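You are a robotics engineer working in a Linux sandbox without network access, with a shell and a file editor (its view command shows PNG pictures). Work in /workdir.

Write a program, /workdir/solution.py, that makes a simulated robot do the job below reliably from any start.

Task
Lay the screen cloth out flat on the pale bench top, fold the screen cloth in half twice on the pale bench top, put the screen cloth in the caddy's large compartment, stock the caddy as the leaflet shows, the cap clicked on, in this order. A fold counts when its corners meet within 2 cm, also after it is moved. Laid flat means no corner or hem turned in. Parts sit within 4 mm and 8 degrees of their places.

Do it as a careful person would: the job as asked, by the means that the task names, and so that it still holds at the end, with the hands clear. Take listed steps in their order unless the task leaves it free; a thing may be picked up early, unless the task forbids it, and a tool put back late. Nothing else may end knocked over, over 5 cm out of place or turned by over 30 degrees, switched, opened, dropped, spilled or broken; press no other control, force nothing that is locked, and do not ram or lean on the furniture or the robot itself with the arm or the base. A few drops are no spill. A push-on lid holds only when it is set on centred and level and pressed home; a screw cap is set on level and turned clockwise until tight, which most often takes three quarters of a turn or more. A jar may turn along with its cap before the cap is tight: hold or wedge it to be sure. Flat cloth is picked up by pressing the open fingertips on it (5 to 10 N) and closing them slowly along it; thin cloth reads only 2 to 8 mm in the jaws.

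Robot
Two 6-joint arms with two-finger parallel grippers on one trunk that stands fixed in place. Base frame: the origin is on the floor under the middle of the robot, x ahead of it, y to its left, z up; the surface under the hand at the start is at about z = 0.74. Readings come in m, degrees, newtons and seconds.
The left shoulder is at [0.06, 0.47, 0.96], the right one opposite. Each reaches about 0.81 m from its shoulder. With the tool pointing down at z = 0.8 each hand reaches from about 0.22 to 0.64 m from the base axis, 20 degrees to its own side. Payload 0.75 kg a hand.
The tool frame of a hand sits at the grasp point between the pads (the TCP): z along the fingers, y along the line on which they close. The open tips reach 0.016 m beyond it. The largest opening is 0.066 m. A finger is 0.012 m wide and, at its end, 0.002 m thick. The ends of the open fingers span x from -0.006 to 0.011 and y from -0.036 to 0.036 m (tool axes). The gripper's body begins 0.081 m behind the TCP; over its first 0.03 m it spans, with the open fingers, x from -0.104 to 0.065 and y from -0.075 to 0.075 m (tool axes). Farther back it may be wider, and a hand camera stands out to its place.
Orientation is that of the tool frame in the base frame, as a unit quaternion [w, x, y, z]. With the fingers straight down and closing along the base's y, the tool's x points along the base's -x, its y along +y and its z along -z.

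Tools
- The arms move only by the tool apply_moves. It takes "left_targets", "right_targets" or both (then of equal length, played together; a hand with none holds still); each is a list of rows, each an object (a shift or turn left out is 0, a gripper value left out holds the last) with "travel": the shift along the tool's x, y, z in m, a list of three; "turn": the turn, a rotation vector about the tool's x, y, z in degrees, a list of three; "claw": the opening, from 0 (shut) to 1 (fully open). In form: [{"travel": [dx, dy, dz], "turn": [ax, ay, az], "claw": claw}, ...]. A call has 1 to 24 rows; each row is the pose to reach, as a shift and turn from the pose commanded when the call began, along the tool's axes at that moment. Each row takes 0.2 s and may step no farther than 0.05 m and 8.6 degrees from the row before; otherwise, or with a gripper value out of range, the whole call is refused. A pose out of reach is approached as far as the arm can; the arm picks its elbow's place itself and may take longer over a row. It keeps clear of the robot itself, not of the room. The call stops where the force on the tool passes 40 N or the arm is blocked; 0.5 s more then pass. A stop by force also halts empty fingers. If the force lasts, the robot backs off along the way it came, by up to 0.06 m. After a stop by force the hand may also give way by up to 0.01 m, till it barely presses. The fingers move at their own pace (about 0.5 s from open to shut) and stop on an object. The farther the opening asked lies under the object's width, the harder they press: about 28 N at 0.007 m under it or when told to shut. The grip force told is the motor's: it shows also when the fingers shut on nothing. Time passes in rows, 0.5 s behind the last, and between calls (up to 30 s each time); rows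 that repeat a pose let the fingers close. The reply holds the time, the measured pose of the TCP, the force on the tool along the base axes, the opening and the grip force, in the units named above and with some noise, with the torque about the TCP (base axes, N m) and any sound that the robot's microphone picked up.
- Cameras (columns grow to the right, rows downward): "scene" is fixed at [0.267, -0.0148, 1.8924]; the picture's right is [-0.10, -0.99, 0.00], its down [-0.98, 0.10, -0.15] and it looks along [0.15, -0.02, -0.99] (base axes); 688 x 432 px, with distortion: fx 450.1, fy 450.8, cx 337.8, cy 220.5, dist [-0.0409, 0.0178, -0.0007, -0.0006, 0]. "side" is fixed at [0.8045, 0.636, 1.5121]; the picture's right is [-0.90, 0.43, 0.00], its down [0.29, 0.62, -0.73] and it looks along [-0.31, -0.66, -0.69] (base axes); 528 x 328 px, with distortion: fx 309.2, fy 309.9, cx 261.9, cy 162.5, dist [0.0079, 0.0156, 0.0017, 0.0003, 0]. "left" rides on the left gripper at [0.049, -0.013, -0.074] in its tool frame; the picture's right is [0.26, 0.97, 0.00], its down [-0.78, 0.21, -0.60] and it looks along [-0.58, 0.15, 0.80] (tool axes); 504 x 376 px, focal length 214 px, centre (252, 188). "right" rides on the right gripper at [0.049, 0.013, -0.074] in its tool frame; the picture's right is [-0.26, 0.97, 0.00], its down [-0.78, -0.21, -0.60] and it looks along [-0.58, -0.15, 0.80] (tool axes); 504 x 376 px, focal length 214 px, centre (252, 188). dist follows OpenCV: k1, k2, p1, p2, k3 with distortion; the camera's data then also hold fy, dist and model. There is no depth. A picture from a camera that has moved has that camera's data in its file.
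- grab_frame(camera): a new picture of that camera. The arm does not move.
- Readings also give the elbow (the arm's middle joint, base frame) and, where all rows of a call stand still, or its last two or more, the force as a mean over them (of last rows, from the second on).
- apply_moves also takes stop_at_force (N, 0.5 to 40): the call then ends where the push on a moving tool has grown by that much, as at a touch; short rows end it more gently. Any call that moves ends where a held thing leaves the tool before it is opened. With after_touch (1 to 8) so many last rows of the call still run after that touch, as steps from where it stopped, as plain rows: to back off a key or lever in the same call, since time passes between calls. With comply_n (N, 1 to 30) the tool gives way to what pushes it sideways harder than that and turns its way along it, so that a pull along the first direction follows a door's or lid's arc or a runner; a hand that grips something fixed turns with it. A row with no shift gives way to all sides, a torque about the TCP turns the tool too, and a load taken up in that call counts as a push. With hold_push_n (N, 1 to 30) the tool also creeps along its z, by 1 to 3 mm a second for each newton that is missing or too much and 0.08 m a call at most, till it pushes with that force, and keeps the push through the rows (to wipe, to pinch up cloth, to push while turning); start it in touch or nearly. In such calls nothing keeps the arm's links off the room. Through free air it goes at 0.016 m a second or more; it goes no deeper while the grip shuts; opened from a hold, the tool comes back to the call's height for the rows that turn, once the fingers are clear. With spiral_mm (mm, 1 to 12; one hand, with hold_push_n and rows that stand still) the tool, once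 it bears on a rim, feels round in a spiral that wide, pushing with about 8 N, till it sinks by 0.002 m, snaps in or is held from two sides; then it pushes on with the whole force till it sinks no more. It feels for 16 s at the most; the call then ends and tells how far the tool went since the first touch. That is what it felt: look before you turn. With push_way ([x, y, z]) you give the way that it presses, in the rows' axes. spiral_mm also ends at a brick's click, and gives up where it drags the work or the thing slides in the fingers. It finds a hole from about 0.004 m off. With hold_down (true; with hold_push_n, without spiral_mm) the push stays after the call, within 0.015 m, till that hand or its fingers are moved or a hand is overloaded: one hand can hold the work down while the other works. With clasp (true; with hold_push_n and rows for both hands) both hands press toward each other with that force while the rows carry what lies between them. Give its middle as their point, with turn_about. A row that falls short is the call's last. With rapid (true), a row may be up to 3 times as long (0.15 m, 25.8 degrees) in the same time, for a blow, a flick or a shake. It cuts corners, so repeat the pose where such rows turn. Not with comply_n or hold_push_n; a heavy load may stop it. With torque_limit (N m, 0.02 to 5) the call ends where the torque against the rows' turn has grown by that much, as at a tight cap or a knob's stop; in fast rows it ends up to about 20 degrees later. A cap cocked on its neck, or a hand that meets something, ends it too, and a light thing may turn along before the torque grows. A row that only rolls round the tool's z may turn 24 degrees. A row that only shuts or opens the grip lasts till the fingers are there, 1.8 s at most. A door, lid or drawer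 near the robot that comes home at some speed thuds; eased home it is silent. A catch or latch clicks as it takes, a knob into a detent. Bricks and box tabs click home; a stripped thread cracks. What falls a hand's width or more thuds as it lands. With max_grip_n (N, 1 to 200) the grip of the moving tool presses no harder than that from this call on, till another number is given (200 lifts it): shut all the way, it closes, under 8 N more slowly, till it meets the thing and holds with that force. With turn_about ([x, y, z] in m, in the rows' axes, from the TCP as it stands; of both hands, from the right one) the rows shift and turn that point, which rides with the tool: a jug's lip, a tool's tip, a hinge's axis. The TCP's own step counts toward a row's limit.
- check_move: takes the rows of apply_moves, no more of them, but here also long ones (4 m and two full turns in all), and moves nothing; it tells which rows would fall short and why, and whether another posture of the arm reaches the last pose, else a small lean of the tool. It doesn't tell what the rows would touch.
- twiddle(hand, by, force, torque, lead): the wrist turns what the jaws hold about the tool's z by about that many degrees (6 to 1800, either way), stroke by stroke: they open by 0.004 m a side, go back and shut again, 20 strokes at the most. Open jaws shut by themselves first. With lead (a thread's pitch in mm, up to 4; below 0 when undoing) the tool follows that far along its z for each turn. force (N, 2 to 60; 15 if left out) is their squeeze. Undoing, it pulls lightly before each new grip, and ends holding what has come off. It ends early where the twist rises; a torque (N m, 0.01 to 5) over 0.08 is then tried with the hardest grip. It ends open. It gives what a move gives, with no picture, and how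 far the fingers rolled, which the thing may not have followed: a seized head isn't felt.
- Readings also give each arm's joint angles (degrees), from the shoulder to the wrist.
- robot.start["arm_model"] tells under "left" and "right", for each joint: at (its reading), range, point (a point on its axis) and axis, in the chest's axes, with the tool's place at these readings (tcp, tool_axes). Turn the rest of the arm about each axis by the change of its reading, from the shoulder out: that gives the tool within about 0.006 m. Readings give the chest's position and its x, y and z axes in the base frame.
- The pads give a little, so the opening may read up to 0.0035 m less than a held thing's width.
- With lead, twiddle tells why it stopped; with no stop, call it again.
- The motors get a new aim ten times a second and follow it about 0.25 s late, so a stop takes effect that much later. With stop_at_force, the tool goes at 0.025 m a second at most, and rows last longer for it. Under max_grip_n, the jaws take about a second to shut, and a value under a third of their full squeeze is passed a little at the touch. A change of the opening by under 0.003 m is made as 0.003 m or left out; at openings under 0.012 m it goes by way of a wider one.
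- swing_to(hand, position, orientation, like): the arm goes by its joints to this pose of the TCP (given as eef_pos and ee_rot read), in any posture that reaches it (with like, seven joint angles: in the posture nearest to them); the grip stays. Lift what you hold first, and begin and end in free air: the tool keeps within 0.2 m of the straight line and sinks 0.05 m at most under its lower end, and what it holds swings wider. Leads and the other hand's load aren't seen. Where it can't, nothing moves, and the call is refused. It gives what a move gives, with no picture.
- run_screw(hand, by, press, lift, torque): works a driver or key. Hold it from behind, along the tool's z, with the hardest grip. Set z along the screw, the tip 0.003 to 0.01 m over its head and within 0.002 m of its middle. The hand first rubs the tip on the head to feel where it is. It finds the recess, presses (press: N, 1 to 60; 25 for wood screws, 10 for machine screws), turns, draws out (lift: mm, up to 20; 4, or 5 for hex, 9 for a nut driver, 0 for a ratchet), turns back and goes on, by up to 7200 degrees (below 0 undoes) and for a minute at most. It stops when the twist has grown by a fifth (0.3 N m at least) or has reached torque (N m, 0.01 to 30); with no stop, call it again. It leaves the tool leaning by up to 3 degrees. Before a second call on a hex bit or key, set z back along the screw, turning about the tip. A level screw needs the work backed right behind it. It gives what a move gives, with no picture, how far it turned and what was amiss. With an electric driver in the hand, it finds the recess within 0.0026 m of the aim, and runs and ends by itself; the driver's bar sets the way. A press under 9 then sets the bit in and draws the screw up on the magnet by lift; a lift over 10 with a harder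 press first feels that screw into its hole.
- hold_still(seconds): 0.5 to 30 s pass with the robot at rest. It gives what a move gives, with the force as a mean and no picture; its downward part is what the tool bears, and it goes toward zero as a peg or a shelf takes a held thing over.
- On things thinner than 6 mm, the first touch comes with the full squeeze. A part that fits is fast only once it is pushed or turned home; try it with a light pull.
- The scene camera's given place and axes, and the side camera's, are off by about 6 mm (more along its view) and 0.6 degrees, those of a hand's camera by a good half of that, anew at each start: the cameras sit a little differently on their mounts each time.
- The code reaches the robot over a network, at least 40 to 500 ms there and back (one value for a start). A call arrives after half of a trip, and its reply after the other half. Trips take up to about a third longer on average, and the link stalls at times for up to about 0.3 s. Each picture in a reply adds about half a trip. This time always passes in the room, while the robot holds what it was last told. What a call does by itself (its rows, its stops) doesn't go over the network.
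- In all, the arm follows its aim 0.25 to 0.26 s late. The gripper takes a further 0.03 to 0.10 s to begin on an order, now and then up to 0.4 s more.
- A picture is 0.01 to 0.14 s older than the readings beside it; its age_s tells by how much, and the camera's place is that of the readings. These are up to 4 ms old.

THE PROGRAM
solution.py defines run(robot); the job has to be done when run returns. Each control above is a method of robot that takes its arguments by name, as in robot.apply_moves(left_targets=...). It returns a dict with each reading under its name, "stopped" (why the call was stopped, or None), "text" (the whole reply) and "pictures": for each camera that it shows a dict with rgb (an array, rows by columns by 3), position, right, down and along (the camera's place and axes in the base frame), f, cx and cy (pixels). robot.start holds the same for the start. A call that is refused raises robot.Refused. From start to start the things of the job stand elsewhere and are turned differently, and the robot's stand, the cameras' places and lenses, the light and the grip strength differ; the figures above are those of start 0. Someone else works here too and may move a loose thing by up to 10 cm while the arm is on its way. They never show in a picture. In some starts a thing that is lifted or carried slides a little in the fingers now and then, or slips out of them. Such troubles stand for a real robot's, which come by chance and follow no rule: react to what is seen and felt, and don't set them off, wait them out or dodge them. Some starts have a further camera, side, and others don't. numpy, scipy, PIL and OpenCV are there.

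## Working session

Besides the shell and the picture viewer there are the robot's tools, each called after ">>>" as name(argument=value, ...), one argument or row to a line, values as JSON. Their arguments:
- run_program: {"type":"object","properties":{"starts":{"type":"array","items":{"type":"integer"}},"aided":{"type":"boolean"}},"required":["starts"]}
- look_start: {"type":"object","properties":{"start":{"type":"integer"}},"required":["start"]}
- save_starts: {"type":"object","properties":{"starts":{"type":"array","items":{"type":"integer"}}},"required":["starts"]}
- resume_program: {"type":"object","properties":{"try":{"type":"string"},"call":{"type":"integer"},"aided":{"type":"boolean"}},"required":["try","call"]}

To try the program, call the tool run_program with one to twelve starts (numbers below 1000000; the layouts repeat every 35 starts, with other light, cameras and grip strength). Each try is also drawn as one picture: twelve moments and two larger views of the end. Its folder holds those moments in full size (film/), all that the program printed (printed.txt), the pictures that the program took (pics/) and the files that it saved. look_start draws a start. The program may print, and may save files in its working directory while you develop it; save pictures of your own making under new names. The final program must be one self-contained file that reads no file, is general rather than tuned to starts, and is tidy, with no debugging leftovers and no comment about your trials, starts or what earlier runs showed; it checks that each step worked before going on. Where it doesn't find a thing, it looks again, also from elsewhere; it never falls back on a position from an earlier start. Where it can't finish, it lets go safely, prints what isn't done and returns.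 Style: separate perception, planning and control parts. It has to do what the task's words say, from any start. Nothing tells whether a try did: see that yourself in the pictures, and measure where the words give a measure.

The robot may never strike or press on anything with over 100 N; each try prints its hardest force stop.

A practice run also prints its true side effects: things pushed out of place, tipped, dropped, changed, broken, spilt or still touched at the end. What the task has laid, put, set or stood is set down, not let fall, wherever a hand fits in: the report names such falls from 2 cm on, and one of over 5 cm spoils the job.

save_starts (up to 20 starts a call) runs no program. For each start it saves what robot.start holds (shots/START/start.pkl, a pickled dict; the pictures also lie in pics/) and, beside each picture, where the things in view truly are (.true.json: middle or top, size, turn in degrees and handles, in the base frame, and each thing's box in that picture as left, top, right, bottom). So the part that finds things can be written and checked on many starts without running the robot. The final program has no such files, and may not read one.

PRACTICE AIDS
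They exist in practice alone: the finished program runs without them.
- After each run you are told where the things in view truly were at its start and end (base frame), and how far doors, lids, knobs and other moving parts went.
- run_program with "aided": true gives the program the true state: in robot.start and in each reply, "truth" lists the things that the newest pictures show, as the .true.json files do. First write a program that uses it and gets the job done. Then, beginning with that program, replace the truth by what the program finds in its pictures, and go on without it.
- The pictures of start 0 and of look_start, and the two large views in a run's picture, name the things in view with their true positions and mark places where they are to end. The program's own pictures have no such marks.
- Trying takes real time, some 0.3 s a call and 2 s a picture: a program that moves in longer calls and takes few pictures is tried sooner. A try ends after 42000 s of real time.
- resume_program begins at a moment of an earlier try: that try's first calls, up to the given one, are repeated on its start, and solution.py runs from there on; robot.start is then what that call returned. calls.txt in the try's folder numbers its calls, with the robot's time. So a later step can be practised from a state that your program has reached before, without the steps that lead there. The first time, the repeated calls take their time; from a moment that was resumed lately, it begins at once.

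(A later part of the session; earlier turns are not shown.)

>>> run_program(
  starts=[8,22,23,26,29,32,27,14],
  aided=true,
)

```text
start 8: the program ran to its end; ended at 696 s after 352 calls; force stops 0; side effects: none; picture: runs/036_start8/film.png
truly, at the start (base frame, m): screen cloth middle [0.482, 0.129, 0.761], its own corners [[0.588, 0.13, 0.752], [0.52, 0.164, 0.741], [0.427, 0.138, 0.741], [0.501, 0.018, 0.776]], 23% lying open; pale bench top top [0.595, -0.19, 0.74], turned 90.0 degrees; caddy's large compartment top [0.414, -0.485, 0.744], turned -90.0 degrees; screen cleaner middle [0.449, 0.195, 0.799], turned -136.0 degrees; dusting brush middle [0.28, 0.135, 0.8], turned -90.0 degrees; swab tube middle [0.308, 0.28, 0.785], turned 4.0 degrees; air bulb middle [0.377, 0.016, 0.801], turned 172.0 degrees; pump cap middle [0.275, 0.024, 0.759], turned -177.0 degrees; supplies tray middle [0.28, 0.13, 0.749], turned -90.0 degrees
truly, at the end (base frame, m): screen cloth middle [0.472, 0.118, 0.759], its own corners [[0.584, 0.14, 0.749], [0.52, 0.167, 0.741], [0.413, 0.126, 0.741], [0.502, 0.012, 0.769]], 24% lying open; pale bench top top [0.595, -0.19, 0.74], turned 90.0 degrees; caddy's large compartment top [0.414, -0.485, 0.744], turned -90.0 degrees; screen cleaner middle [0.553, -0.409, 0.803], turned 167.0 degrees; dusting brush middle [0.553, -0.457, 0.8], turned -74.0 degrees; swab tube middle [0.553, -0.5, 0.789], turned -161.0 degrees; air bulb middle [0.552, -0.557, 0.805], turned 153.0 degrees; pump cap middle [0.553, -0.409, 0.852], turned 74.0 degrees; supplies tray middle [0.28, 0.128, 0.749], turned -90.0 degrees

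start 22: the program ran to its end; ended at 632 s after 358 calls; force stops 0; side effects: none; picture: runs/036_start22/film.png
truly, at the start (base frame, m): screen cloth middle [0.508, 0.104, 0.765], its own corners [[0.615, 0.108, 0.749], [0.547, 0.141, 0.741], [0.426, 0.148, 0.745], [0.516, -0.021, 0.778]], 24% lying open; pale bench top top [0.595, -0.19, 0.74], turned 90.0 degrees; caddy's large compartment top [0.414, -0.485, 0.744], turned -90.0 degrees; screen cleaner middle [0.45, 0.039, 0.799], turned -1.0 degrees; dusting brush middle [0.272, 0.123, 0.8], turned -93.0 degrees; swab tube middle [0.412, 0.28, 0.785], turned 40.0 degrees; air bulb middle [0.341, -0.064, 0.801], turned 13.0 degrees; pump cap middle [0.357, 0.244, 0.755], turned 87.0 degrees; supplies tray middle [0.272, 0.118, 0.749], turned -93.0 degrees
truly, at the end (base frame, m): screen cloth middle [0.518, 0.251, 0.752], its own corners [[0.467, 0.096, 0.741], [0.548, 0.149, 0.741], [0.431, 0.335, 0.741], [0.496, 0.275, 0.753]], 38% lying open; pale bench top top [0.595, -0.19, 0.74], turned 90.0 degrees; caddy's large compartment top [0.414, -0.485, 0.744], turned -90.0 degrees; screen cleaner middle [0.554, -0.409, 0.803], turned -67.0 degrees; dusting brush middle [0.272, 0.123, 0.8], turned -93.0 degrees; swab tube middle [0.553, -0.499, 0.789], turned -52.0 degrees; air bulb middle [0.554, -0.557, 0.805], turned -92.0 degrees; pump cap middle [0.554, -0.409, 0.852], turned 141.0 degrees; supplies tray middle [0.272, 0.118, 0.749], turned -93.0 degrees

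start 23: the program ran to its end; ended at 579 s after 321 calls; force stops 0; side effects: none; picture: runs/036_start23/film.png
truly, at the start (base frame, m): screen cloth middle [0.434, 0.211, 0.759], its own corners [[0.535, 0.227, 0.753], [0.468, 0.253, 0.741], [0.368, 0.291, 0.743], [0.44, 0.08, 0.742]], 26% lying open; pale bench top top [0.595, -0.09, 0.74], turned 90.0 degrees; caddy's large compartment top [0.414, -0.385, 0.744], turned -90.0 degrees; screen cleaner middle [0.37, 0.041, 0.799], turned 70.0 degrees; dusting brush middle [0.265, 0.25, 0.8], turned -88.0 degrees; swab tube middle [0.369, 0.384, 0.785], turned 10.0 degrees; air bulb middle [0.421, 0.297, 0.801], turned -167.0 degrees; pump cap middle [0.316, 0.369, 0.755], turned 144.0 degrees; supplies tray middle [0.266, 0.245, 0.749], turned -88.0 degrees; caddy leaflet middle [0.779, -0.082, 0.873], turned -96.0 degrees; cleaning caddy middle [0.45, -0.385, 0.758], turned -90.0 degrees
truly, at the end (base frame, m): screen cloth middle [0.423, 0.195, 0.758], its own corners [[0.523, 0.261, 0.752], [0.458, 0.261, 0.741], [0.298, 0.159, 0.754], [0.451, 0.084, 0.742]], 24% lying open; pale bench top top [0.595, -0.09, 0.74], turned 90.0 degrees; caddy's large compartment top [0.414, -0.385, 0.744], turned -90.0 degrees; screen cleaner middle [0.554, -0.309, 0.803], turned 49.0 degrees; dusting brush middle [0.265, 0.25, 0.8], turned -88.0 degrees; swab tube middle [0.552, -0.4, 0.789], turned -45.0 degrees; air bulb middle [0.553, -0.457, 0.805], turned 164.0 degrees; pump cap middle [0.554, -0.309, 0.852], turned -3.0 degrees; supplies tray middle [0.266, 0.245, 0.749], turned -88.0 degrees

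start 26: the program ran to its end; ended at 761 s after 418 calls; force stops 0; side effects: none; picture: runs/036_start26/film.png
truly, at the start (base frame, m): screen cloth middle [0.519, 0.275, 0.761], its own corners [[0.626, 0.253, 0.75], [0.586, 0.287, 0.741], [0.459, 0.374, 0.742], [0.515, 0.193, 0.741]], 23% lying open; pale bench top top [0.645, -0.04, 0.74], turned 90.0 degrees; caddy's large compartment top [0.464, -0.335, 0.744], turned -90.0 degrees; screen cleaner middle [0.27, 0.394, 0.799], turned -34.0 degrees; dusting brush middle [0.33, 0.285, 0.8], turned -90.0 degrees; swab tube middle [0.273, 0.091, 0.785], turned 179.0 degrees; air bulb middle [0.436, 0.095, 0.801], turned -47.0 degrees; pump cap middle [0.271, 0.293, 0.755], turned -131.0 degrees; supplies tray middle [0.33, 0.28, 0.749], turned -90.0 degrees; cleaning caddy middle [0.5, -0.335, 0.758], turned -90.0 degrees
truly, at the end (base frame, m): screen cloth middle [0.519, 0.275, 0.761], its own corners [[0.626, 0.253, 0.75], [0.586, 0.287, 0.741], [0.459, 0.374, 0.742], [0.515, 0.193, 0.741]], 23% lying open; pale bench top top [0.645, -0.04, 0.74], turned 90.0 degrees; caddy's large compartment top [0.464, -0.335, 0.744], turned -90.0 degrees; screen cleaner middle [0.603, -0.258, 0.803], turned -143.0 degrees; dusting brush middle [0.332, -0.146, 0.75], turned -167.0 degrees; swab tube middle [0.603, -0.35, 0.789], turned 119.0 degrees; air bulb middle [0.602, -0.407, 0.805], turned -61.0 degrees; pump cap middle [0.603, -0.258, 0.852], turned -87.0 degrees; supplies tray middle [0.321, 0.282, 0.749], turned -95.0 degrees

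start 29: the program ran to its end; ended at 869 s after 418 calls; force stops 0; side effects: none; picture: runs/036_start29/film.png
truly, at the start (base frame, m): screen cloth middle [0.476, 0.112, 0.76], its own corners [[0.583, 0.112, 0.741], [0.528, 0.139, 0.741], [0.412, 0.188, 0.741], [0.465, 0.014, 0.741]], 22% lying open; pale bench top top [0.645, -0.19, 0.74], turned 90.0 degrees; caddy's large compartment top [0.464, -0.485, 0.744], turned -90.0 degrees; screen cleaner middle [0.418, 0.122, 0.799], turned 11.0 degrees; dusting brush middle [0.357, 0.152, 0.8], turned -85.0 degrees; swab tube middle [0.409, 0.202, 0.785], turned -92.0 degrees; air bulb middle [0.355, -0.18, 0.801], turned -130.0 degrees; pump cap middle [0.269, 0.19, 0.755], turned -136.0 degrees; supplies tray middle [0.357, 0.147, 0.749], turned -85.0 degrees
truly, at the end (base frame, m): screen cloth middle [0.481, 0.203, 0.755], its own corners [[0.529, 0.069, 0.742], [0.529, 0.139, 0.741], [0.456, 0.321, 0.741], [0.428, 0.192, 0.752]], 30% lying open; pale bench top top [0.645, -0.19, 0.74], turned 90.0 degrees; caddy's large compartment top [0.464, -0.485, 0.744], turned -90.0 degrees; screen cleaner middle [0.603, -0.409, 0.803], turned 18.0 degrees; dusting brush middle [0.603, -0.456, 0.8], turned -70.0 degrees; swab tube middle [0.603, -0.501, 0.789], turned -123.0 degrees; air bulb middle [0.603, -0.557, 0.805], turned -159.0 degrees; pump cap middle [0.603, -0.409, 0.852], turned 136.0 degrees; supplies tray middle [0.357, 0.147, 0.749], turned -85.0 degrees

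start 32: the program ran to its end; ended at 629 s after 373 calls; force stops 0; side effects: none; picture: runs/036_start32/film.png
truly, at the start (base frame, m): screen cloth middle [0.527, 0.184, 0.762], its own corners [[0.618, 0.213, 0.748], [0.561, 0.225, 0.741], [0.455, 0.269, 0.741], [0.572, 0.102, 0.741]], 21% lying open; pale bench top top [0.695, -0.04, 0.74], turned 90.0 degrees; caddy's large compartment top [0.514, -0.335, 0.744], turned -90.0 degrees; screen cleaner middle [0.425, 0.173, 0.799], turned -172.0 degrees; dusting brush middle [0.364, 0.297, 0.8], turned -89.0 degrees; swab tube middle [0.467, 0.118, 0.785], turned 13.0 degrees; air bulb middle [0.464, 0.37, 0.801], turned -18.0 degrees; pump cap middle [0.348, 0.206, 0.759], turned 77.0 degrees; supplies tray middle [0.364, 0.292, 0.749], turned -89.0 degrees; cleaning caddy middle [0.55, -0.335, 0.758], turned -90.0 degrees
truly, at the end (base frame, m): screen cloth middle [0.536, 0.19, 0.759], its own corners [[0.62, 0.21, 0.748], [0.562, 0.225, 0.741], [0.48, 0.296, 0.741], [0.581, 0.087, 0.741]], 20% lying open; pale bench top top [0.695, -0.04, 0.74], turned 90.0 degrees; caddy's large compartment top [0.514, -0.335, 0.744], turned -90.0 degrees; screen cleaner middle [0.653, -0.259, 0.803], turned 172.0 degrees; dusting brush middle [0.653, -0.307, 0.8], turned -47.0 degrees; swab tube middle [0.653, -0.35, 0.789], turned 7.0 degrees; air bulb middle [0.653, -0.406, 0.805], turned -62.0 degrees; pump cap middle [0.653, -0.259, 0.852], turned -134.0 degrees; supplies tray middle [0.364, 0.292, 0.749], turned -89.0 degrees

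start 27: the program ran to its end; ended at 662 s after 396 calls; force stops 0; side effects: none; picture: runs/036_start27/film.png
truly, at the start (base frame, m): screen cloth middle [0.459, 0.219, 0.758], its own corners [[0.565, 0.179, 0.744], [0.526, 0.215, 0.741], [0.438, 0.328, 0.741], [0.43, 0.159, 0.752]], 28% lying open; pale bench top top [0.645, -0.14, 0.74], turned 90.0 degrees; caddy's large compartment top [0.464, -0.435, 0.744], turned -90.0 degrees; screen cleaner middle [0.461, 0.073, 0.799], turned 40.0 degrees; dusting brush middle [0.306, 0.167, 0.8], turned -89.0 degrees; swab tube middle [0.478, 0.357, 0.753], turned -48.0 degrees; air bulb middle [0.3, 0.013, 0.801], turned 105.0 degrees; pump cap middle [0.393, 0.311, 0.755], turned 146.0 degrees; supplies tray middle [0.306, 0.162, 0.749], turned -89.0 degrees
truly, at the end (base frame, m): screen cloth middle [0.438, 0.097, 0.758], its own corners [[0.571, 0.143, 0.742], [0.471, 0.171, 0.76], [0.426, 0.102, 0.769], [0.379, 0.082, 0.742]], 25% lying open; pale bench top top [0.645, -0.14, 0.74], turned 90.0 degrees; caddy's large compartment top [0.464, -0.435, 0.744], turned -90.0 degrees; screen cleaner middle [0.604, -0.359, 0.803], turned -22.0 degrees; dusting brush middle [0.603, -0.407, 0.8], turned -90.0 degrees; swab tube middle [0.603, -0.45, 0.789], turned -179.0 degrees; air bulb middle [0.602, -0.507, 0.805], turned 135.0 degrees; pump cap middle [0.604, -0.359, 0.852], turned 178.0 degrees; supplies tray middle [0.306, 0.162, 0.749], turned -89.0 degrees

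start 14: the program ran to its end; ended at 654 s after 409 calls; force stops 0; side effects: none; picture: runs/036_start14/film.png
truly, at the start (base frame, m): screen cloth middle [0.519, 0.09, 0.757], its own corners [[0.632, 0.109, 0.747], [0.574, 0.131, 0.741], [0.459, 0.154, 0.741], [0.518, -0.058, 0.755]], 33% lying open; pale bench top top [0.645, -0.14, 0.74], turned 90.0 degrees; caddy's large compartment top [0.464, -0.435, 0.744], turned -90.0 degrees; screen cleaner middle [0.312, 0.353, 0.799], turned -164.0 degrees; dusting brush middle [0.318, 0.165, 0.8], turned -92.0 degrees; swab tube middle [0.295, 0.08, 0.789], turned -117.0 degrees; air bulb middle [0.409, 0.055, 0.801], turned 52.0 degrees; pump cap middle [0.501, 0.192, 0.755], turned 163.0 degrees; supplies tray middle [0.317, 0.16, 0.749], turned -92.0 degrees; cleaning caddy middle [0.5, -0.435, 0.758], turned -90.0 degrees
truly, at the end (base frame, m): screen cloth middle [0.519, 0.09, 0.757], its own corners [[0.632, 0.109, 0.747], [0.574, 0.131, 0.741], [0.459, 0.155, 0.741], [0.518, -0.058, 0.754]], 33% lying open; pale bench top top [0.645, -0.14, 0.74], turned 90.0 degrees; caddy's large compartment top [0.464, -0.435, 0.744], turned -90.0 degrees; screen cleaner middle [0.604, -0.359, 0.803], turned 106.0 degrees; dusting brush middle [0.602, -0.407, 0.8], turned -93.0 degrees; swab tube middle [0.603, -0.45, 0.789], turned -97.0 degrees; air bulb middle [0.603, -0.507, 0.805], turned -3.0 degrees; pump cap middle [0.604, -0.359, 0.852], turned 119.0 degrees; supplies tray middle [0.317, 0.16, 0.749], turned -92.0 degrees
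```

```bash
cd /workdir/dev; ./lg.sh 036 '8 22 23 26 29 32 27 14' 'MISHAP|TROUBLE|Traceback|CLEAR|STOPPED [^N]' 130 | cut -c1-130; ./lg.sh 036 '8 22 23 26 29 32 27 14' 'snap|press' 100 | grep -B1 snap | grep -v '^--'
```

```text
== 8
[119 t250] CLEAR ['TRUE([454, 362] foot 740 tilt 0)', 'TRUE([353, 361] foot 740 tilt 0)', 'TRUE([280, 133] foot 744 tilt 0)', 'TRU
== 22
[116 t221] CLEAR ['TRUE([349, 366] foot 740 tilt 0)', 'TRUE([357, 244] foot 740 tilt 0)', 'TRUE([272, 123] foot 744 tilt 0)', 'TRU
[230 t415] MISHAP the dusting brush has moved
[236 t428] MISHAP the dusting brush has moved
[264 t474] TROUBLE no hand can get at the dusting brush
== 23
[89 t182] CLEAR ['TRUE([496, 348] foot 740 tilt 0)', 'TRUE([316, 369] foot 740 tilt 0)', 'TRUE([265, 250] foot 744 tilt 0)', 'TRUE
[200 t372] MISHAP the dusting brush has moved
[204 t378] TROUBLE no hand can get at the dusting brush
== 26
[71 t148] CLEAR ['TRUE([270, 394] foot 740 tilt 0)', 'TRUE([271, 293] foot 740 tilt 0)', 'TRUE([330, 285] foot 744 tilt 0)', 'TRUE
[207 t386] MISHAP the dusting brush has moved
[213 t398] MISHAP the dusting brush has moved
[219 t409] MISHAP the dusting brush has moved
[225 t420] MISHAP the dusting brush has moved
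[237 t442] MISHAP there is no way to carry the dusting brush
[254 t470] MISHAP the dusting brush has moved
[260 t481] MISHAP the dusting brush has moved
[273 t504] MISHAP there is no way to carry the dusting brush
[290 t532] MISHAP the dusting brush has moved
[296 t543] MISHAP the dusting brush has moved
[302 t554] MISHAP the dusting brush has moved
[303 t557] TROUBLE the dusting brush could not be put in its place
[318 t580] MISHAP the swab tube has moved
== 29
[138 t310] CLEAR ['TRUE([564, 365] foot 740 tilt 0)', 'TRUE([269, 190] foot 740 tilt 0)', 'TRUE([357, 152] foot 744 tilt 0)', 'TRU
[173 t380] NOTE apply_moves stopped in row 5 (right hand): the held thing left the tool; the commanded pose is now the measured on
[173 t383] MISHAP the screen cleaner is not in the fingers
== 32
[114 t212] CLEAR ['TRUE([453, 512] foot 740 tilt 0)', 'TRUE([354, 512] foot 740 tilt 0)', 'TRUE([364, 297] foot 744 tilt 0)', 'TRU
== 27
[145 t258] CLEAR ['TRUE([567, 336] foot 740 tilt 0)', 'TRUE([390, 377] foot 740 tilt 0)', 'TRUE([306, 167] foot 744 tilt 0)', 'TRU
== 14
[117 t209] CLEAR ['TRUE([312, 353] foot 740 tilt 0)', 'TRUE([501, 416] foot 740 tilt 0)', 'TRUE([318, 165] foot 744 tilt 0)', 'TRU
[218 t440] press 0.01 [1.3, 0.6, -1.7] [ 3.8 -0.6 14.5] TRUE([555, -409] foot 837 tilt 1)
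[219 t440] NOTE apply_moves heard: snap STOPPED None {'heard': 'snap'}
[222 t400] press 0.018 [2.1, 0.1, -1.1] [ 1.3 -0.4 20.4] TRUE([555, -408] foot 836 tilt 3)
[223 t400] NOTE apply_moves heard: snap STOPPED None {'heard': 'snap'}
[192 t358] press 0.01 [2.4, -0.2, -0.6] [ 2.4  1.4 14.5] TRUE([555, -309] foot 836 tilt 2)
[193 t358] NOTE apply_moves heard: snap STOPPED None {'heard': 'snap'}
[176 t330] press 0.034 [-0.9, -1.9, -0.8] [ 5.9  1.1 16.7] TRUE([603, -258] foot 836 tilt 2)
[177 t330] NOTE apply_moves heard: snap STOPPED None {'heard': 'snap'}
[280 t584] press 0.034 [-0.5, -2.1, -0.8] [-0.5 -1.6 15.5] TRUE([603, -409] foot 836 tilt 2)
[281 t584] NOTE apply_moves heard: snap STOPPED None {'heard': 'snap'}
== 32
[212 t372] NOTE apply_moves heard: snap STOPPED None {'heard': 'snap'}
[258 t434] press 0.026 [-0.7, 0.3, 0.4] [ 5.4  0.4 14.5] TRUE([604, -358] foot 837 tilt 0)
[259 t434] NOTE apply_moves heard: snap STOPPED None {'heard': 'snap'}
[233 t385] press 0.026 [0.7, -0.3, -0.6] [ 5.8  1.8 12.2] TRUE([604, -360] foot 837 tilt 0)
[234 t385] NOTE apply_moves heard: snap STOPPED None {'heard': 'snap'}
```

```bash
cd /workdir/dev; ./lg.sh 036 '8 22 23 26 29 32 27 14' 'hand sees dust' 150 | sed 's/hand sees dusting brush//'; ./lg.sh 036 '8 22 23 26 29 32 27 14' 'hand sees [^d]' 150 | grep -oE 'sees .*crisp [0-9.]+' | awk '{print $3, $NF}' | sort -k2 -n | head -12 | tr '\n' ';'; ./lg.sh 036 26 '.' 150 | sed -n '/\[22[5-9] /,/\[250 /p' | head -14
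```

```text
== 8
[226 t457]  [282.8, 132.3, 744] tilt 0 col 0.60 crisp 0.73 TRUE([280, 133] foot 744 tilt 0)
== 22
[230 t415]  [213, 50.9, 740] tilt 0 col 0.91 crisp 0.18 TRUE([272, 123] foot 744 tilt 0)
[236 t428]  [299.2, 200.8, 752.4] tilt 88 col 0.92 crisp 0.26 TRUE([272, 123] foot 744 tilt 0)
== 23
[200 t372]  [200.2, 306.9, 740] tilt 0 col 0.88 crisp 0.23 TRUE([265, 250] foot 744 tilt 0)
== 26
[184 t348]  [318.2, 288.4, 744] tilt 0 col 0.60 crisp 0.72 TRUE([322, 286] foot 744 tilt 0)
[202 t377]  [364.2, -59.4, 740] tilt 0 col 0.69 crisp 0.70 TRUE([362, -63] foot 740 tilt 0)
[207 t386]  [271.1, -122.4, 740] tilt 0 col 0.94 crisp 0.19 TRUE([362, -63] foot 740 tilt 0)
[213 t398]  [360.8, -63.5, 740] tilt 0 col 0.52 crisp 0.75 TRUE([362, -63] foot 740 tilt 0)
[219 t409]  [284.5, -163.6, 740] tilt 0 col 0.86 crisp 0.25 TRUE([362, -63] foot 740 tilt 0)
[225 t420]  [360.5, -62.8, 740] tilt 0 col 0.46 crisp 0.76 TRUE([362, -63] foot 740 tilt 0)
[231 t433]  [360.4, -59.3, 740] tilt 0 col 0.65 crisp 0.74 TRUE([362, -63] foot 740 tilt 0)
[249 t459]  [363.6, -56.6, 740] tilt 0 col 0.66 crisp 0.74 TRUE([365, -60] foot 740 tilt 1)
[254 t470]  [286.1, -164.8, 740] tilt 0 col 0.84 crisp 0.23 TRUE([365, -60] foot 740 tilt 0)
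[260 t481]  [364, -60.2, 740] tilt 0 col 0.45 crisp 0.76 TRUE([365, -60] foot 740 tilt 0)
[266 t494]  [363.9, -56.3, 740] tilt 0 col 0.65 crisp 0.74 TRUE([365, -60] foot 740 tilt 0)
[285 t521]  [363.6, -57.7, 740] tilt 0 col 0.66 crisp 0.74 TRUE([366, -61] foot 740 tilt 0)
[290 t532]  [285.8, -161.9, 740] tilt 0 col 0.84 crisp 0.23 TRUE([366, -61] foot 740 tilt 0)
[296 t543]  [364.7, -60.6, 740] tilt 0 col 0.47 crisp 0.77 TRUE([366, -61] foot 740 tilt 0)
[302 t554]  [276.9, -138.4, 740] tilt 0 col 0.87 crisp 0.18 TRUE([366, -61] foot 740 tilt 0)
== 29
[289 t605]  [355.8, 151, 744] tilt 0 col 0.57 crisp 0.73 TRUE([357, 152] foot 744 tilt 0)
== 32
[223 t390]  [362.8, 294.3, 744] tilt 0 col 0.65 crisp 0.72 TRUE([364, 297] foot 744 tilt 0)
[241 t416]  [410.6, -27.7, 740] tilt 0 col 0.77 crisp 0.72 TRUE([413, -26] foot 740 tilt 0)
[246 t427]  [408.4, -28.3, 740] tilt 0 col 0.62 crisp 0.73 TRUE([413, -26] foot 740 tilt 0)
== 27
[266 t450]  [307.3, 170.6, 744] tilt 0 col 0.45 crisp 0.73 TRUE([306, 167] foot 744 tilt 0)
== 14
[241 t400]  [319.5, 164.2, 744] tilt 0 col 0.46 crisp 0.71 TRUE([318, 165] foot 744 tilt 0)
cleaner 0.24;cleaner 0.47;cleaner 0.48;tube 0.48;cleaner 0.53;cleaner 0.54;cleaner 0.55;cleaner 0.55;cleaner 0.55;cleaner 0.55;cleaner 0.55;cleaner 0.56;[225 t420] hand sees dusting brush [360.5, -62.8, 740] tilt 0 col 0.46 crisp 0.76 TRUE([362, -63] foot 740 tilt 0)
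[225 t420] take dusting brush right 38 90 75 seen ([360.5, -62.8, 740], 0, 0.46) TRUE([362, -63] foot 740 tilt 0)
[225 t420] MISHAP the dusting brush has moved
[231 t433] hand sees dusting brush [360.4, -59.3, 740] tilt 0 col 0.65 crisp 0.74 TRUE([362, -63] foot 740 tilt 0)
[231 t433] take dusting brush right 45 30 75 seen ([360.4, -59.3, 740], 0, 0.65) TRUE([362, -63] foot 740 tilt 0)
[235 t441] gripped 0.0145 TRUE([363, -64] foot 740 tilt 1)
[237 t442] inspect shift [-1.4, 0.7, 0.2] tilt 0.3 score 0.75 foot [361.9, -59.3, 784.7] w 0.0145 TRUE([363, -64] foot 784 tilt 2)
[237 t442] MISHAP there is no way to carry the dusting brush
[240 t446] inspect shift [-0.2, 0.3, 0.2] tilt 0.2 score 0.75 foot [363.6, -57.5, 784.1] w 0.0145 TRUE([365, -62] foot 783 tilt 2)
[242 t449] inspect shift [0.4, -0.5, -0] tilt 0.3 score 0.74 foot [363.5, -57.9, 755.9] w 0.0145 TRUE([365, -62] foot 755 tilt 2)
[246 t454] down [0.5, 1.8, 2.4] [-1.8 -3.1  3.4] TRUE([366, -61] foot 740 tilt 1)
[249 t459] hand sees dusting brush [363.6, -56.6, 740] tilt 0 col 0.66 crisp 0.74 TRUE([365, -60] foot 740 tilt 1)
[249 t459] set [364, -58, 740] TRUE([365, -60] foot 740 tilt 1)
[254 t470] hand sees dusting brush [286.1, -164.8, 740] tilt 0 col 0.84 crisp 0.23 TRUE([365, -60] foot 740 tilt 0)
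```

```bash
cd /workdir/dev; cat > a13.py <<'E'
from kd import *
from fake import *
d=kept('036_start26/k237*held.pkl')[0]; st=pickle.load(open('/workdir/runs/036_start26/ready.pkl','rb'))
err=ArmErrors('right',st['arms']['right']['e']); b=fake_bench(0,0.1); b.caddy=replace(CADDY,middle=d['caddy'][0],yaw=d['caddy'][1]); b.seated=[BOTTLE,CAP]; b.loose={}
hand=Pose(*d['hand']); held=Sighting(BRUSH,*d['guess'])
above=pose_to_put(hand,held,Sighting(BRUSH,at_height(b.seat(BRUSH).foot,OVER_CADDY_Z),UP),75)
peep=peeping_pose(err,b,hand,held,d['view'],above,b.solids()); print((peep.place-above.place).round(3))
tall=[s for s in b.solids() if s.top>CARRY_Z]
for p in level_path('right',hand,peep,[])[::2]: print(p.place.round(3),round(reach_left(err,p),1),inverse('right',p).round(),round(clearance(loaded_balls(hand,held,p),tall),3))
E
python3 a13.py
```

```text
[-0.02  0.    0.  ]
[ 0.368 -0.065  0.844] 8.5 [ 61.  25. 113. -88.  21. 110.] 0.089
[ 0.382 -0.08   0.844] 4.1 [ 57.  24. 115. -96.  16. 113.] 0.102
[ 0.404 -0.104  0.845] -2.7 [  50.   22.  118. -117.   10.  126.] 0.124
[ 0.435 -0.139  0.846] -29.7 [  40.   22.  118.  149.    6. -152.] 0.151
[ 0.473 -0.18   0.848] 4.3 [  29.   23.  115.   93.   17. -111.] 0.188
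[ 0.511 -0.222  0.85 ] 17.1 [  18.   27.  108.   75.   29. -105.] 0.062
[ 0.543 -0.257  0.851] 28.0 [  11.   31.   99.   65.   40. -104.] 0.027
[ 0.565 -0.281  0.852] 33.3 [   7.   35.   91.   59.   48. -104.] 0.013
[ 0.579 -0.296  0.852] 30.5 [   5.   38.   86.   56.   53. -104.] 0.017
```

```bash
cd /workdir/src; python3 - <<'E'
s=open('32_plan_parts.py').read()
a=s.index('def best_grasp'); b=s.index('@dataclass\nclass Transfer')
s=s[:a]+'''def grasps(errors, sighting, lean, opening, solids, cloth=None):
    """The costs and the yaws of the grasps with a given lean, best first."""
    yaws = range(0, 360, 15) if sighting.standing else [0 if lean > 0 else 180]
    costs = [(grasp_cost(errors, grasp_pose(sighting, yaw, lean), opening, solids, cloth), yaw) for yaw in yaws]
    return sorted(option for option in costs if option[0] is not None)


def can_turn(errors, start, goal):
    """Whether the wrist can follow from one pose to the other with a part that is kept level."""
    return all(reach_left(errors, pose) > 1.5 for pose in level_path(errors.side, start, goal, [])[::2])


'''+s[b:]
a=s.index('def plan_transfer'); b=s.index('def raising_path')
s=s[:a]+'''def plan_transfer(errors, bench, sighting, goals, failed=()):
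    """The best way to take a part to the first of the goals that can be reached; None if none can."""
    part, solids = sighting.part, bench.solids(without=[sighting.part])
    to_stand = bool(goals) and goals[0].standing
    leans = part.leans if sighting.standing else (52, 58, -48, -54) if to_stand else (90, -90, 70, -70, 110, -110, 52, -52, 128)
    takes = []
    for lean in leans:
        tries = sum((plan.side, plan.lean) == (errors.side, lean) for plan in failed)
        for cost, yaw in grasps(errors, sighting, lean, wide_opening(part), solids, bench.cloth)[:6]:
            hand = grasp_pose(sighting, yaw, lean)
            lifted = raising_path(errors, hand, sighting, solids) if to_stand and not sighting.standing else [hand.shifted(UP * 0.044)]
            takes += [(lean, yaw, cost + 2 * tries, lifted[-1])] if lifted else []
    for goal in goals if takes else ():
        on_bottle = goal.foot[2] > CARRY_Z
        around_goal = bench.solids(without=[part, BOTTLE]) if on_bottle else solids
        puts = {lean: grasps(errors, goal, lean, narrow_opening(part), around_goal) for lean in {take[0] for take in takes}}
        plans = [(Transfer(errors.side, lean, yaw, goal, put_yaw, cost + put_cost + (lean / (11 if on_bottle else 40)) ** 2), hand)
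                 for lean, yaw, cost, hand in takes for put_cost, put_yaw in puts[lean]]
        for plan, hand in sorted(plans, key=lambda item: item[0].cost)[:80]:
            if can_turn(errors, hand, grasp_pose(goal, plan.put_yaw, plan.lean).shifted(UP * 0.044)):
                return plan
    return None


'''+s[b:]
open('32_plan_parts.py','w').write(s)
s=open('62_part_jobs.py').read()
s=s.replace('''                grasp = best_grasp(handler.arm.errors, spot, handler.plan.lean, narrow_opening(part), handler.bench.solids())
                if grasp:
                    handler.plan.put_yaw = grasp[1]
                    return handler.set_down(spot.foot)
''','''                for _, yaw in grasps(errors, spot, handler.plan.lean, narrow_opening(part), handler.bench.solids()):
                    handler.plan = replace(handler.plan, put_yaw=yaw)
                    if can_turn(errors, handler.arm.goal, handler.pose_for(at_height(spot.foot, CARRY_Z))):
                        return handler.set_down(spot.foot)
''').replace("rig, side, part = handler.rig, handler.side, handler.part","errors, part = handler.arm.errors, handler.part")
open('62_part_jobs.py','w').write(s)

s=open('23_things_view.py').read()
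a=s.index('def find_part('); b=s.index('def hide(')
s=s[:a]+'''def find_part(view, part, floor_at, expected):
    """The best fit of a part, standing or lying, wherever floor_at gives a floor for it; None if there is none."""
    guesses = sorted(guesses_at(view, part, floor_at), key=lambda guess: -guess.scored(view).score)
    best = [guess for guess in guesses if guess.standing][:3] + [guess for guess in guesses if not guess.standing][:3]
    fits = [fit_resting(view, guess, floor_at(guess.middle)) for guess in best + expected if floor_at(guess.middle)]
    from_close_by = view.joints is not None
    merit = lambda fit: agreement(view, fit.pieces())[0] * fit.score * (1.0 if fit.standing else 0.75)
    return max([fit for fit in fits if fit.score > 0.1 and (not from_close_by or crispness(view, fit, 2) > 0.38)],
               key=merit, default=None)


'''+s[b:]
s=s.replace('''def find_parts(view, floor_at, parts, least):''','''def find_parts(view, floor_at, parts, known, least):''')
s=s.replace('''        sighting = find_part(view, part, floor_at)
''','''        sighting = find_part(view, part, floor_at, [known[part]] if part in known else [])
''')
open('23_things_view.py','w').write(s)
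s=open('24_bench.py').read()
s=s.replace("self.floor_at, wanted, least=0.2)","self.floor_at, wanted, self.loose, least=0.2)").replace("self.floor_at, wanted, least=0.38)","self.floor_at, wanted, self.loose, least=0.33)")
open('24_bench.py','w').write(s)
E
cd ../dev; python3 build.py dbg.py t1.py; python3 a12.py; cat > a13.py <<'E'
from fake import *
import time
for dx,dy in ((0,0),(0.05,0.1),(0,0.1),(-0.05,-0.05),(0.05,-0.05),(-0.05,0.1),(-0.05,0.05)):
    b=fake_bench(dx,dy); out=[]; t=time.time()
    relay = lambda spots: length(spots - [b.corner[0] + 0.14, -0.06])
    b.tray=replace(b.tray,middle=b.tray.middle-[0.03,0]); b.loose[BRUSH]=resting(BRUSH,b.tray.middle,0.744)
    for part in PARTS:
        sg=b.loose.get(part) or resting(part,b.place(0.25,0.12),0.74)
        p=plan_shift(ERR,b,sg,[],relay)
        q=p and plan_transfer(ERR['right'],b,p.goal,[b.seat(part)])
        out.append((p and (p.lean,p.take_yaw,p.put_yaw),q and (q.lean,q.take_yaw,q.put_yaw,round(float(q.cost),1)))); b.seated.append(part); b.loose.pop(part,None)
    print(dx,dy,out,round(time.time()-t,1))
E
python3 a13.py
```

```text
screen cleaner ['lS', 'lS', 'lS', 'lL', 'lL', 'lL', 'lS', 'lL'] 1.8
swab tube ['lL', 'lL', 'lS', 'lS', 'lS', 'lS', 'lL', 'lL'] 0.7
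pump cap ['lL', 'rL', 'lS', 'lL', 'lS', 'rL', 'rS', 'lL'] 2.4
air bulb ['rL', 'rL', 'rL', 'rS', 'rS', 'rS', 'rS', 'rS'] 1.6
swab tube ['rS', 'lS', 'lS', 'lL', 'rL', 'rL', 'rS', 'rS'] 1.6
screen cleaner [None, None, None, None, None, None, None, None] 2.7
0 0 [((12, 345, 300), (0, 60, 15, 0.2)), ((12, 345, 300), (0, 60, 15, 0.0)), ((38, 345, 330), (38, 90, 75, 1.9)), ((12, 345, 300), (0, 60, 75, 0.4)), ((12, 345, 300), (12, 60, 45, 2.2))] 3.1
0.05 0.1 [((12, 0, 300), (22, 45, 45, 0.5)), ((12, 0, 300), (22, 45, 15, 4.0)), ((38, 300, 285), (38, 90, 75, 1.8)), ((12, 0, 300), (12, 45, 60, 0.5)), ((12, 0, 300), (12, 45, 45, 2.2))] 2.6
0 0.1 [((12, 0, 300), (12, 60, 30, 0.2)), ((12, 0, 300), (0, 60, 105, 1.0)), ((38, 285, 270), (38, 90, 75, 1.8)), ((12, 0, 300), (0, 60, 75, 0.3)), ((12, 0, 300), (12, 60, 45, 2.2))] 3.1
-0.05 -0.05 [((12, 345, 300), (0, 60, 0, 0.2)), ((12, 345, 300), (0, 60, 0, 0.0)), ((38, 270, 270), (38, 90, 75, 1.9)), ((12, 345, 300), (0, 60, 285, 0.4)), ((12, 345, 300), (12, 60, 45, 2.3))] 3.3
0.05 -0.05 [((12, 345, 315), (22, 45, 0, 0.5)), ((12, 345, 315), (22, 45, 0, 4.1)), ((38, 345, 330), (38, 30, 75, 2.0)), ((12, 345, 315), (22, 45, 75, 0.9)), ((12, 345, 315), (22, 45, 45, 2.3))] 2.4
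-0.05 0.1 [((12, 0, 300), (0, 60, 45, 0.1)), ((12, 345, 300), (0, 60, 30, 0.0)), ((38, 270, 270), (38, 90, 75, 1.8)), ((12, 0, 300), (0, 60, 75, 0.3)), ((12, 0, 300), (12, 60, 45, 2.2))] 3.4
-0.05 0.05 [((12, 345, 300), (0, 60, 45, 0.1)), ((12, 345, 300), (0, 60, 15, 0.0)), ((38, 270, 270), (38, 90, 75, 1.8)), ((12, 345, 300), (0, 60, 75, 0.3)), ((12, 345, 300), (12, 60, 45, 2.2))] 3.4
```

```bash
cd /workdir/dev; cat e14.py; echo ------; cat e19.py; echo -----; cat e20.py; ls ../runs/022_start0/*.pkl ../runs/028_start0/*.pkl
```

```text
def run(robot):
    rig=begin(robot,'014_start0/flat.pkl'); S=solids0()[:3]
    carry(rig,'left','swab tube',np.array([0.56,0.36])); checkpoint(rig,'flat')
    C=corners(rig)[:,:2]; a,b=(C[1]+C[2])/2,(C[0]+C[3])/2; u=unit(b-a)
    spots=[Spot(a+0.014*u,heading(u),0,0.04),Spot(b-0.014*u,heading(u),0,0.04)]
    for grips in pinch_pairs(rig.errors,spots,S):
        k,tw=bar_between(grips); d=k[4]
        up=[(*k[:2],0.775,k[3],d),(*k[:2],0.90,k[3],d),(0.42,-0.19,0.895,-10,d)]
        down=[up[-1],(0.425,-0.18,0.88,-10,d),(0.43,-0.12,0.862,0,d),(0.43,-0.025,0.765,0,d),(0.43,-0.005,0.75,0,d)]
        p1,p2=bar_paths(rig.errors,filled_in(up),tw),bar_paths(rig.errors,filled_in(down),tw)
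        if paths_clear(p1,S) and paths_clear(p2,S): break
    else: print('no plan'); return
    print({s:(g.yaw,g.cost) for s,g in grips.items()},time.time()-T0)
    if not do_pinch(rig,grips): return
    rig.play(p1); report(rig,'hang')
    rig.play(p2); report(rig,'laid'); checkpoint(rig,'halflaid')
    rig.grip({s:0.03 for s in SIDES},rows=1); home(rig); o=zoom(rig,'half',False); report(rig,'half'); checkpoint(rig,'half')
    zfold(rig,o,S)
------
def run(robot):
    rig=begin(robot,'022_start0/half.pkl'); o=see_cloth(rig.look('scene'))
    m,L,Wd,a=frame(o); u=direction(a-90); O=m-u*Wd/2; h=a-90; s='left'
    po=P(O+0.022*u,0.74,hand_axes(h,30))
    rig.travel({s:po.shifted(0.12*UP)},openings={s:0.05}); rig.move(s,po.shifted(0.03*UP)); shut(rig,s,po,0.05,0.001,rows=10,h=0.03); report(rig,'shut')
    go=lambda keys: rig.play({s:[P(r[:2],r[2],leaning(s,r[:2],r[3],0)@rot_y(r[4])) for r in filled_in(keys)]})
    x,y=po.tip[:2]; print(np.abs(leaning(s,O,h,0)@rot_y(30)-po.axes).max(),np.abs(leaning(s,O,h,0)@rot_y(-30)-po.axes).max())
    k=30 if np.abs(leaning(s,O,h,0)@rot_y(30)-po.axes).max()<0.01 else -30
    go([(x,y,0.74,h,k),(x,y-0.01,0.80,h,k),(x,y-0.03,0.88,h,k/2),(x-0.05,y-0.03,0.96,h,0),(0.29,y-0.03,0.96,h,0)]); rig.take(rig.robot.hold_still(seconds=0.5)); report(rig,'hang')
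    v=View(rig.robot.grab_frame(camera='side')['pictures']['side']); c=v.project(np.array([0.29,y-0.03,0.86])).astype(int)
    Image.fromarray(cv2.resize(v.rgb[max(0,c[1]-50):c[1]+50,max(0,c[0]-60):c[0]+60],None,fx=4,fy=4,interpolation=cv2.INTER_CUBIC)).save('s00_hang.png'); NP[0]+=1; snap(rig,'hang',['left'])
    checkpoint(rig,'hang',y=y,h=h,k=k)
    z=0.96-(corners(rig)[:,2].min()-0.741); print('touch at',z)
    go([(0.29,y-0.03,0.96,h,0),(0.30,y-0.03,z+0.008,h,0),(0.36,y-0.03,z-0.012,h,0),(0.51,y-0.01,0.77,h,k*0.6),(0.53,y-0.01,0.757,h,k*0.7)]); report(rig,'laid'); snap(rig,'laid',['left'])
    rig.grip({s:0.03},rows=1); home(rig,[s]); zoom(rig,'q'); report(rig,'q'); checkpoint(rig,'q')
-----
def run(robot):
    rig=begin(robot,'017_start0/half.pkl'); ofold(rig,see_cloth(rig.look('scene')))
../runs/022_start0/flat.pkl
../runs/022_start0/half.pkl
../runs/022_start0/halflaid.pkl
../runs/022_start0/q.pkl
../runs/022_start0/qlaid.pkl
../runs/022_start0/qover.pkl
../runs/028_start0/hang.pkl
../runs/028_start0/q.pkl
```

```bash
cd /workdir/runs; cat 028_start0/printed.txt | cut -c1-250 | head -20; ls 028_start0; grep -n "def report" -A 8 ../dev/*.py | head -30; grep -n "^def shut" -A 8 ../dev/*.py | head; ls -la --time-style=full-iso 028_start0 | head -3; ls 028_start0/*.py 2>/dev/null
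```

```text
shut t 386.6 real 25 tip [ 0.4299 -0.0116  0.7447] err [ 4.3281 -2.1558  5.7086] w 0.0038 F [-1.3  2.6  6. ]   [[0.569, -0.113, 0.742], [0.288, -0.121, 0.746], [0.288, -0.117, 0.744], [0.573, -0.106, 0.741]] 0.46
shut corners [[0.569, -0.113, 0.742], [0.288, -0.121, 0.746], [0.288, -0.117, 0.744], [0.573, -0.106, 0.741]] gaps [281.0, 281.0, 8.0, 4.0, 285.0, 285.0]
0.9999999999999999 1.1102230246251565e-16
hang corners [[0.302, -0.075, 0.784], [0.272, -0.07, 0.785], [0.278, -0.068, 0.785], [0.295, -0.067, 0.784]] gaps [30.0, 25.0, 11.0, 6.0, 23.0, 17.0]
CHECKPOINT hang call 182 t 394.1
touch at 0.9169999999999999
laid corners [[0.358, -0.074, 0.741], [0.335, -0.075, 0.743], [0.34, -0.071, 0.742], [0.349, -0.065, 0.742]] gaps [23.0, 18.0, 13.0, 6.0, 17.0, 11.0]
area 0.021745081383998333 {'name': 'screen cloth', 'centre': [0.435, -0.034, 0.747], 'corners': [[0.338, -0.078, 0.744], [0.478, -0.128, 0.741], [0.515, 0.016, 0.747], [0.389, 0.057, 0.745]], 'top_z': 0.775, 'own_corners': [[0.358, -0.074, 0.741], [0
q corners [[0.358, -0.074, 0.741], [0.338, -0.078, 0.744], [0.341, -0.073, 0.743], [0.349, -0.065, 0.742]] gaps [21.0, 17.0, 13.0, 6.0, 17.0, 11.0]
CHECKPOINT q call 191 t 408.9
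calls.txt
film
film.png
hang.pkl
pics
printed.txt
q.pkl
s00_hang.png
s01_hang_left.png
s02_laid_left.png
s03_q_side.png
s03_q_top.png
solution.py
../dev/x.py:65:def report(rig,tag):
../dev/x.py-66-    C=corners(rig); print(tag,'corners',C.tolist(),'gaps',np.round(1000*length(C[:,None]-C[None])[np.triu_indices(4,1)]).tolist())
../dev/x.py-67-def leanx(pose,deg,way):
../dev/x.py-68-    """lean the fingers towards heading way about the tip"""
../dev/x.py-69-    return Pose.with_tip(pose.tip,rot_z(way)@rot_y(-deg)@rot_z(-way)@pose.axes)
../dev/x.py-70-def cs(rig): return np.round(corners(rig)*1000).astype(int).tolist()
../dev/x.py-71-def test_pinch(rig,side,xy,ridge,opening=0.035,press=0.004,rows=8,push=None,lift=0.04,tag='p',lean=0):
../dev/x.py-72-    g=pinches(rig.errors[side],Spot(np.array(xy),ridge,0,opening),solids0())[0]
../dev/x.py-73-    if lean: g.pose=Pose.with_tip(g.pose.tip,hand_axes(g.yaw,lean))
../dev/x.py:189:def shut(rig,side,pose,opening=0.04,press=0.002,rows=8,h=0.02):
../dev/x.py-190-    up=lambda z:pose.shifted(UP*z)
../dev/x.py-191-    rig.play({side:[up(z) for z in np.linspace(h,-press,6)[1:]]+[up(-press+0.0002*(k%2)) for k in range(rows+5)]},{side:np.r_[[opening]*7,np.linspace(opening,0,rows+1)[1:]]}); say(rig,'shut',side)
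../dev/x.py-192-def hfold(rig,o,tag='q',lean=30):
../dev/x.py-193-    m,L,Wd,a=frame(o); u=direction(a-90); O,M=m-u*Wd/2,m+u*Wd/2; h=a-90
../dev/x.py-194-    la,ra=hand_axes(h+180,-lean),hand_axes(h,-lean); u3=at_height(u,0)
../dev/x.py-195-    pt=P(M-0.05*u,0.74,la); pm=P(M-0.018*u,0.74,ra); po=P(O+0.02*u,0.74,la)
../dev/x.py-196-    back=pt.shifted(-0.03*u3+0.035*UP); ret=pt.shifted(-0.012*u3+0.012*UP)
../dev/x.py-197-    print('apart',arms_apart({'left':back,'right':pm}),arms_apart({'left':ret,'right':pm}),[reach_left(rig.errors[s],p) for s,p in (('left',pt),('left',po),('right',pm))])
total 1848
drwxr-xr-x  4 agent agent   4096 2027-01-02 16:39:03.723353175 +0000 .
drwxr-xr-x 75 agent agent   4096 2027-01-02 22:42:52.048150983 +0000 ..
028_start0/solution.py
```

```bash
cd /workdir/dev; python3 show.py 028_start0 's0*.png' 3 520; cat show.py; sed -n 1,66p x.py | cut -c1-220
```

```text
import sys,glob,os
from util import *
# usage: show.py run pattern cols scale
d=sys.argv[1]
if d=='last': d=sorted(glob.glob('/workdir/runs/*'))[-1]
else: d='/workdir/runs/'+d
fs=sorted(sum([glob.glob(d+'/'+p) for p in sys.argv[2].split(',')],[]))
cols=int(sys.argv[3]) if len(sys.argv)>3 else 4; w=int(sys.argv[4]) if len(sys.argv)>4 else 480
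ims=[np.array(Image.open(f).convert('RGB')) for f in fs]
ims=[cv2.resize(i,None,fx=w/i.shape[1],fy=w/i.shape[1],interpolation=cv2.INTER_AREA if w<i.shape[1] else cv2.INTER_CUBIC) for i in ims]
sheet(ims,cols,'a',[os.path.basename(f)[:-4] for f in fs])
def radial(side,xy): return heading(np.asarray(xy)[:2]-SHOULDER[side][:2])
def P(xy,z,axes): return Pose.with_tip(at_height(xy,z),axes)
def both(rig,goals,speed=0.15,openings=None,**kw):
    n=max(rows_needed(rig.arms[s].goal,g,speed) for s,g in goals.items())
    return rig.play({s:straight(rig.arms[s].goal,g,count=n) for s,g in goals.items()},openings,**kw)
def home(rig,sides=SIDES):
    both(rig,{s:Pose(at_height(rig.arms[s].goal.place,max(0.93,rig.arms[s].goal.place[2])),rig.arms[s].goal.axes) for s in sides},speed=0.2)
    rig.travel({s:stowed(s) for s in sides},speed=0.3)
def carry(rig,side,name,to,h=0.05,lean=0):
    t=thing(rig,name); xy=np.array(t['centre'][:2]); z0=t['foot_top_z'][0]
    a,b=hand_axes(radial(side,xy),lean),hand_axes(radial(side,to),lean)
    rig.travel({side:Pose(at_height(xy,0.93),a)},openings={side:0.066})
    rig.move(side,Pose(at_height(xy,z0+h),a)); rig.grip({side:0},rows=1,max_grip_n=12); say(rig,'grip',side)
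    rig.move(side,Pose(at_height(xy,0.93),a)); say(rig,'lifted',side); print(thing(rig,name))
    rig.travel({side:Pose(at_height(to,0.93),b)}); rig.move(side,Pose(at_height(to,0.74+h+0.0),b),speed=0.1); say(rig,'set',side)
    rig.grip({side:0.066},rows=1,max_grip_n=200); rig.move(side,Pose(at_height(to,0.93),b)); print(thing(rig,name))
def gap(rig): return length(rig.arms['left'].pose.tip-rig.arms['right'].pose.tip)
def spread(rig,sides,opening=0.04,press=0.002,rows=8):
    g={s:rig.arms[s].goal for s in sides}; g={s:P(p.tip,0.74-press,p.axes) for s,p in g.items()}
    both(rig,g,speed=0.05)
    rig.play({s:[p.shifted([0,0,0.0002*(k%2)]) for k in range(rows+2)] for s,p in g.items()},{s:np.linspace(0,opening,rows+1)[1:] for s in sides})
    [say(rig,'spread',s) for s in sides]
def zoom(rig,tag,side=True):
    v=rig.look('scene',2); o=see_cloth(v); m=o.middle
    top(rig,tag,v,lo=m-0.19,hi=m+0.19,cell=0.0008); print('area',o.area,thing(rig,'screen cloth'))
    if side:
        w=View(rig.robot.grab_frame(camera='side')['pictures']['side']); c=w.project(at_height(m,0.74)).astype(int)
        Image.fromarray(cv2.resize(w.rgb[max(0,c[1]-60):c[1]+60,max(0,c[0]-75):c[0]+75],None,fx=4,fy=4,interpolation=cv2.INTER_CUBIC)).save('s%02d_%s_side.png'%(NP[0]-1,tag))
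    return o
def solids0(): return [Solid(np.array([0.5,-0.435]),0.776,0,(0.14,0.106)),Solid(np.array([0.33,0.18]),0.758,0,(0.04,0.125)),Solid(np.array([0.33,0.185]),0.856,0.012),Solid(np.array([0.348,0.106]),0.834,0.014)]
def do_pinch(rig,grips,press=0.004,rows=8,pics=None,lift=0.035):
    rig.travel({s:g.above(0.16) for s,g in grips.items()},openings={s:g.opening for s,g in grips.items()})
    rig.glide({s:g.above(0.015) for s,g in grips.items()},0.2)
    paths={s:[g.above(h) for h in np.linspace(0.015,-press,5)[1:]]+[g.above(-press+0.0002*(k%2)) for k in range(rows+5)] for s,g in grips.items()}
    rig.play(paths,{s:np.r_[[g.opening]*6,np.linspace(g.opening,0,rows+1)[1:]] for s,g in grips.items()})
    for s in grips: say(rig,'shut',s)
    rig.glide({s:g.above(lift) for s,g in grips.items()},0.1)
    print('WIDTH',{s:rig.arms[s].width for s in grips})
    if pics: snap(rig,pics,list(grips))
    return all(rig.arms[s].width>0.0006 for s in grips)
def corners(rig): return np.array(thing(rig,'screen cloth')['own_corners'])
def fold_keys(a,b,height=0.11,n=8,end=0.752):
    """a,b: bar keys"""
    out=[]
    for t in np.linspace(0,1,n+1):
        k=a+(b-a)*(1-np.cos(np.pi*t))/2*0.5+(b-a)*t*0.5; k[2]=0.765+(end-0.765)*t+height*np.sin(np.pi*t); out.append(k)
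    return out
def fold1(rig,si,di,tag,over=0.0,inset=0.024,along=0.013,perp=False,end=0.752,opening=0.035,out=0.0):
    C=corners(rig)[:,:2]; src,dst=C[si],C[di]
    S=solids0(); u=unit(src[1]-src[0]); n=unit(dst.mean(0)-src.mean(0))
    spots=[Spot(src[0]+along*u+inset*n,heading(u)+90*perp,40,opening),Spot(src[1]-along*u+inset*n,heading(u)+90*perp,40,opening)]
    def path(grips,dst):
        k,tw=bar_between(grips); e=np.r_[dst.mean(0)+(over-inset)*n,0.75,heading(dst[1]-dst[0]),k[4]+out]
        return bar_paths(rig.errors,filled_in(fold_keys(k,e,end=end)),tw)
    for grips in pinch_pairs(rig.errors,spots,S):
        if paths_clear(path(grips,dst),S): break
    else: print('no plan'); return
    print({s:(g.yaw,g.cost) for s,g in grips.items()})
    if not do_pinch(rig,grips,lift=0.025,pics=tag+'up'): return
    p=path(grips,corners(rig)[di,:2])
    rig.play({s:q[:len(q)//2] for s,q in p.items()}); snap(rig,tag+'mid',['side','left'])
    rig.play({s:q[len(q)//2:] for s,q in p.items()}); say(rig,'over','left'); snap(rig,tag+'over',SIDES)
    checkpoint(rig,tag+'over')
    rig.grip({s:0.04 for s in SIDES},rows=1); say(rig,'open','left'); home(rig); zoom(rig,tag); checkpoint(rig,tag)
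def report(rig,tag):
    C=corners(rig); print(tag,'corners',C.tolist(),'gaps',np.round(1000*length(C[:,None]-C[None])[np.triu_indices(4,1)]).tolist())
```

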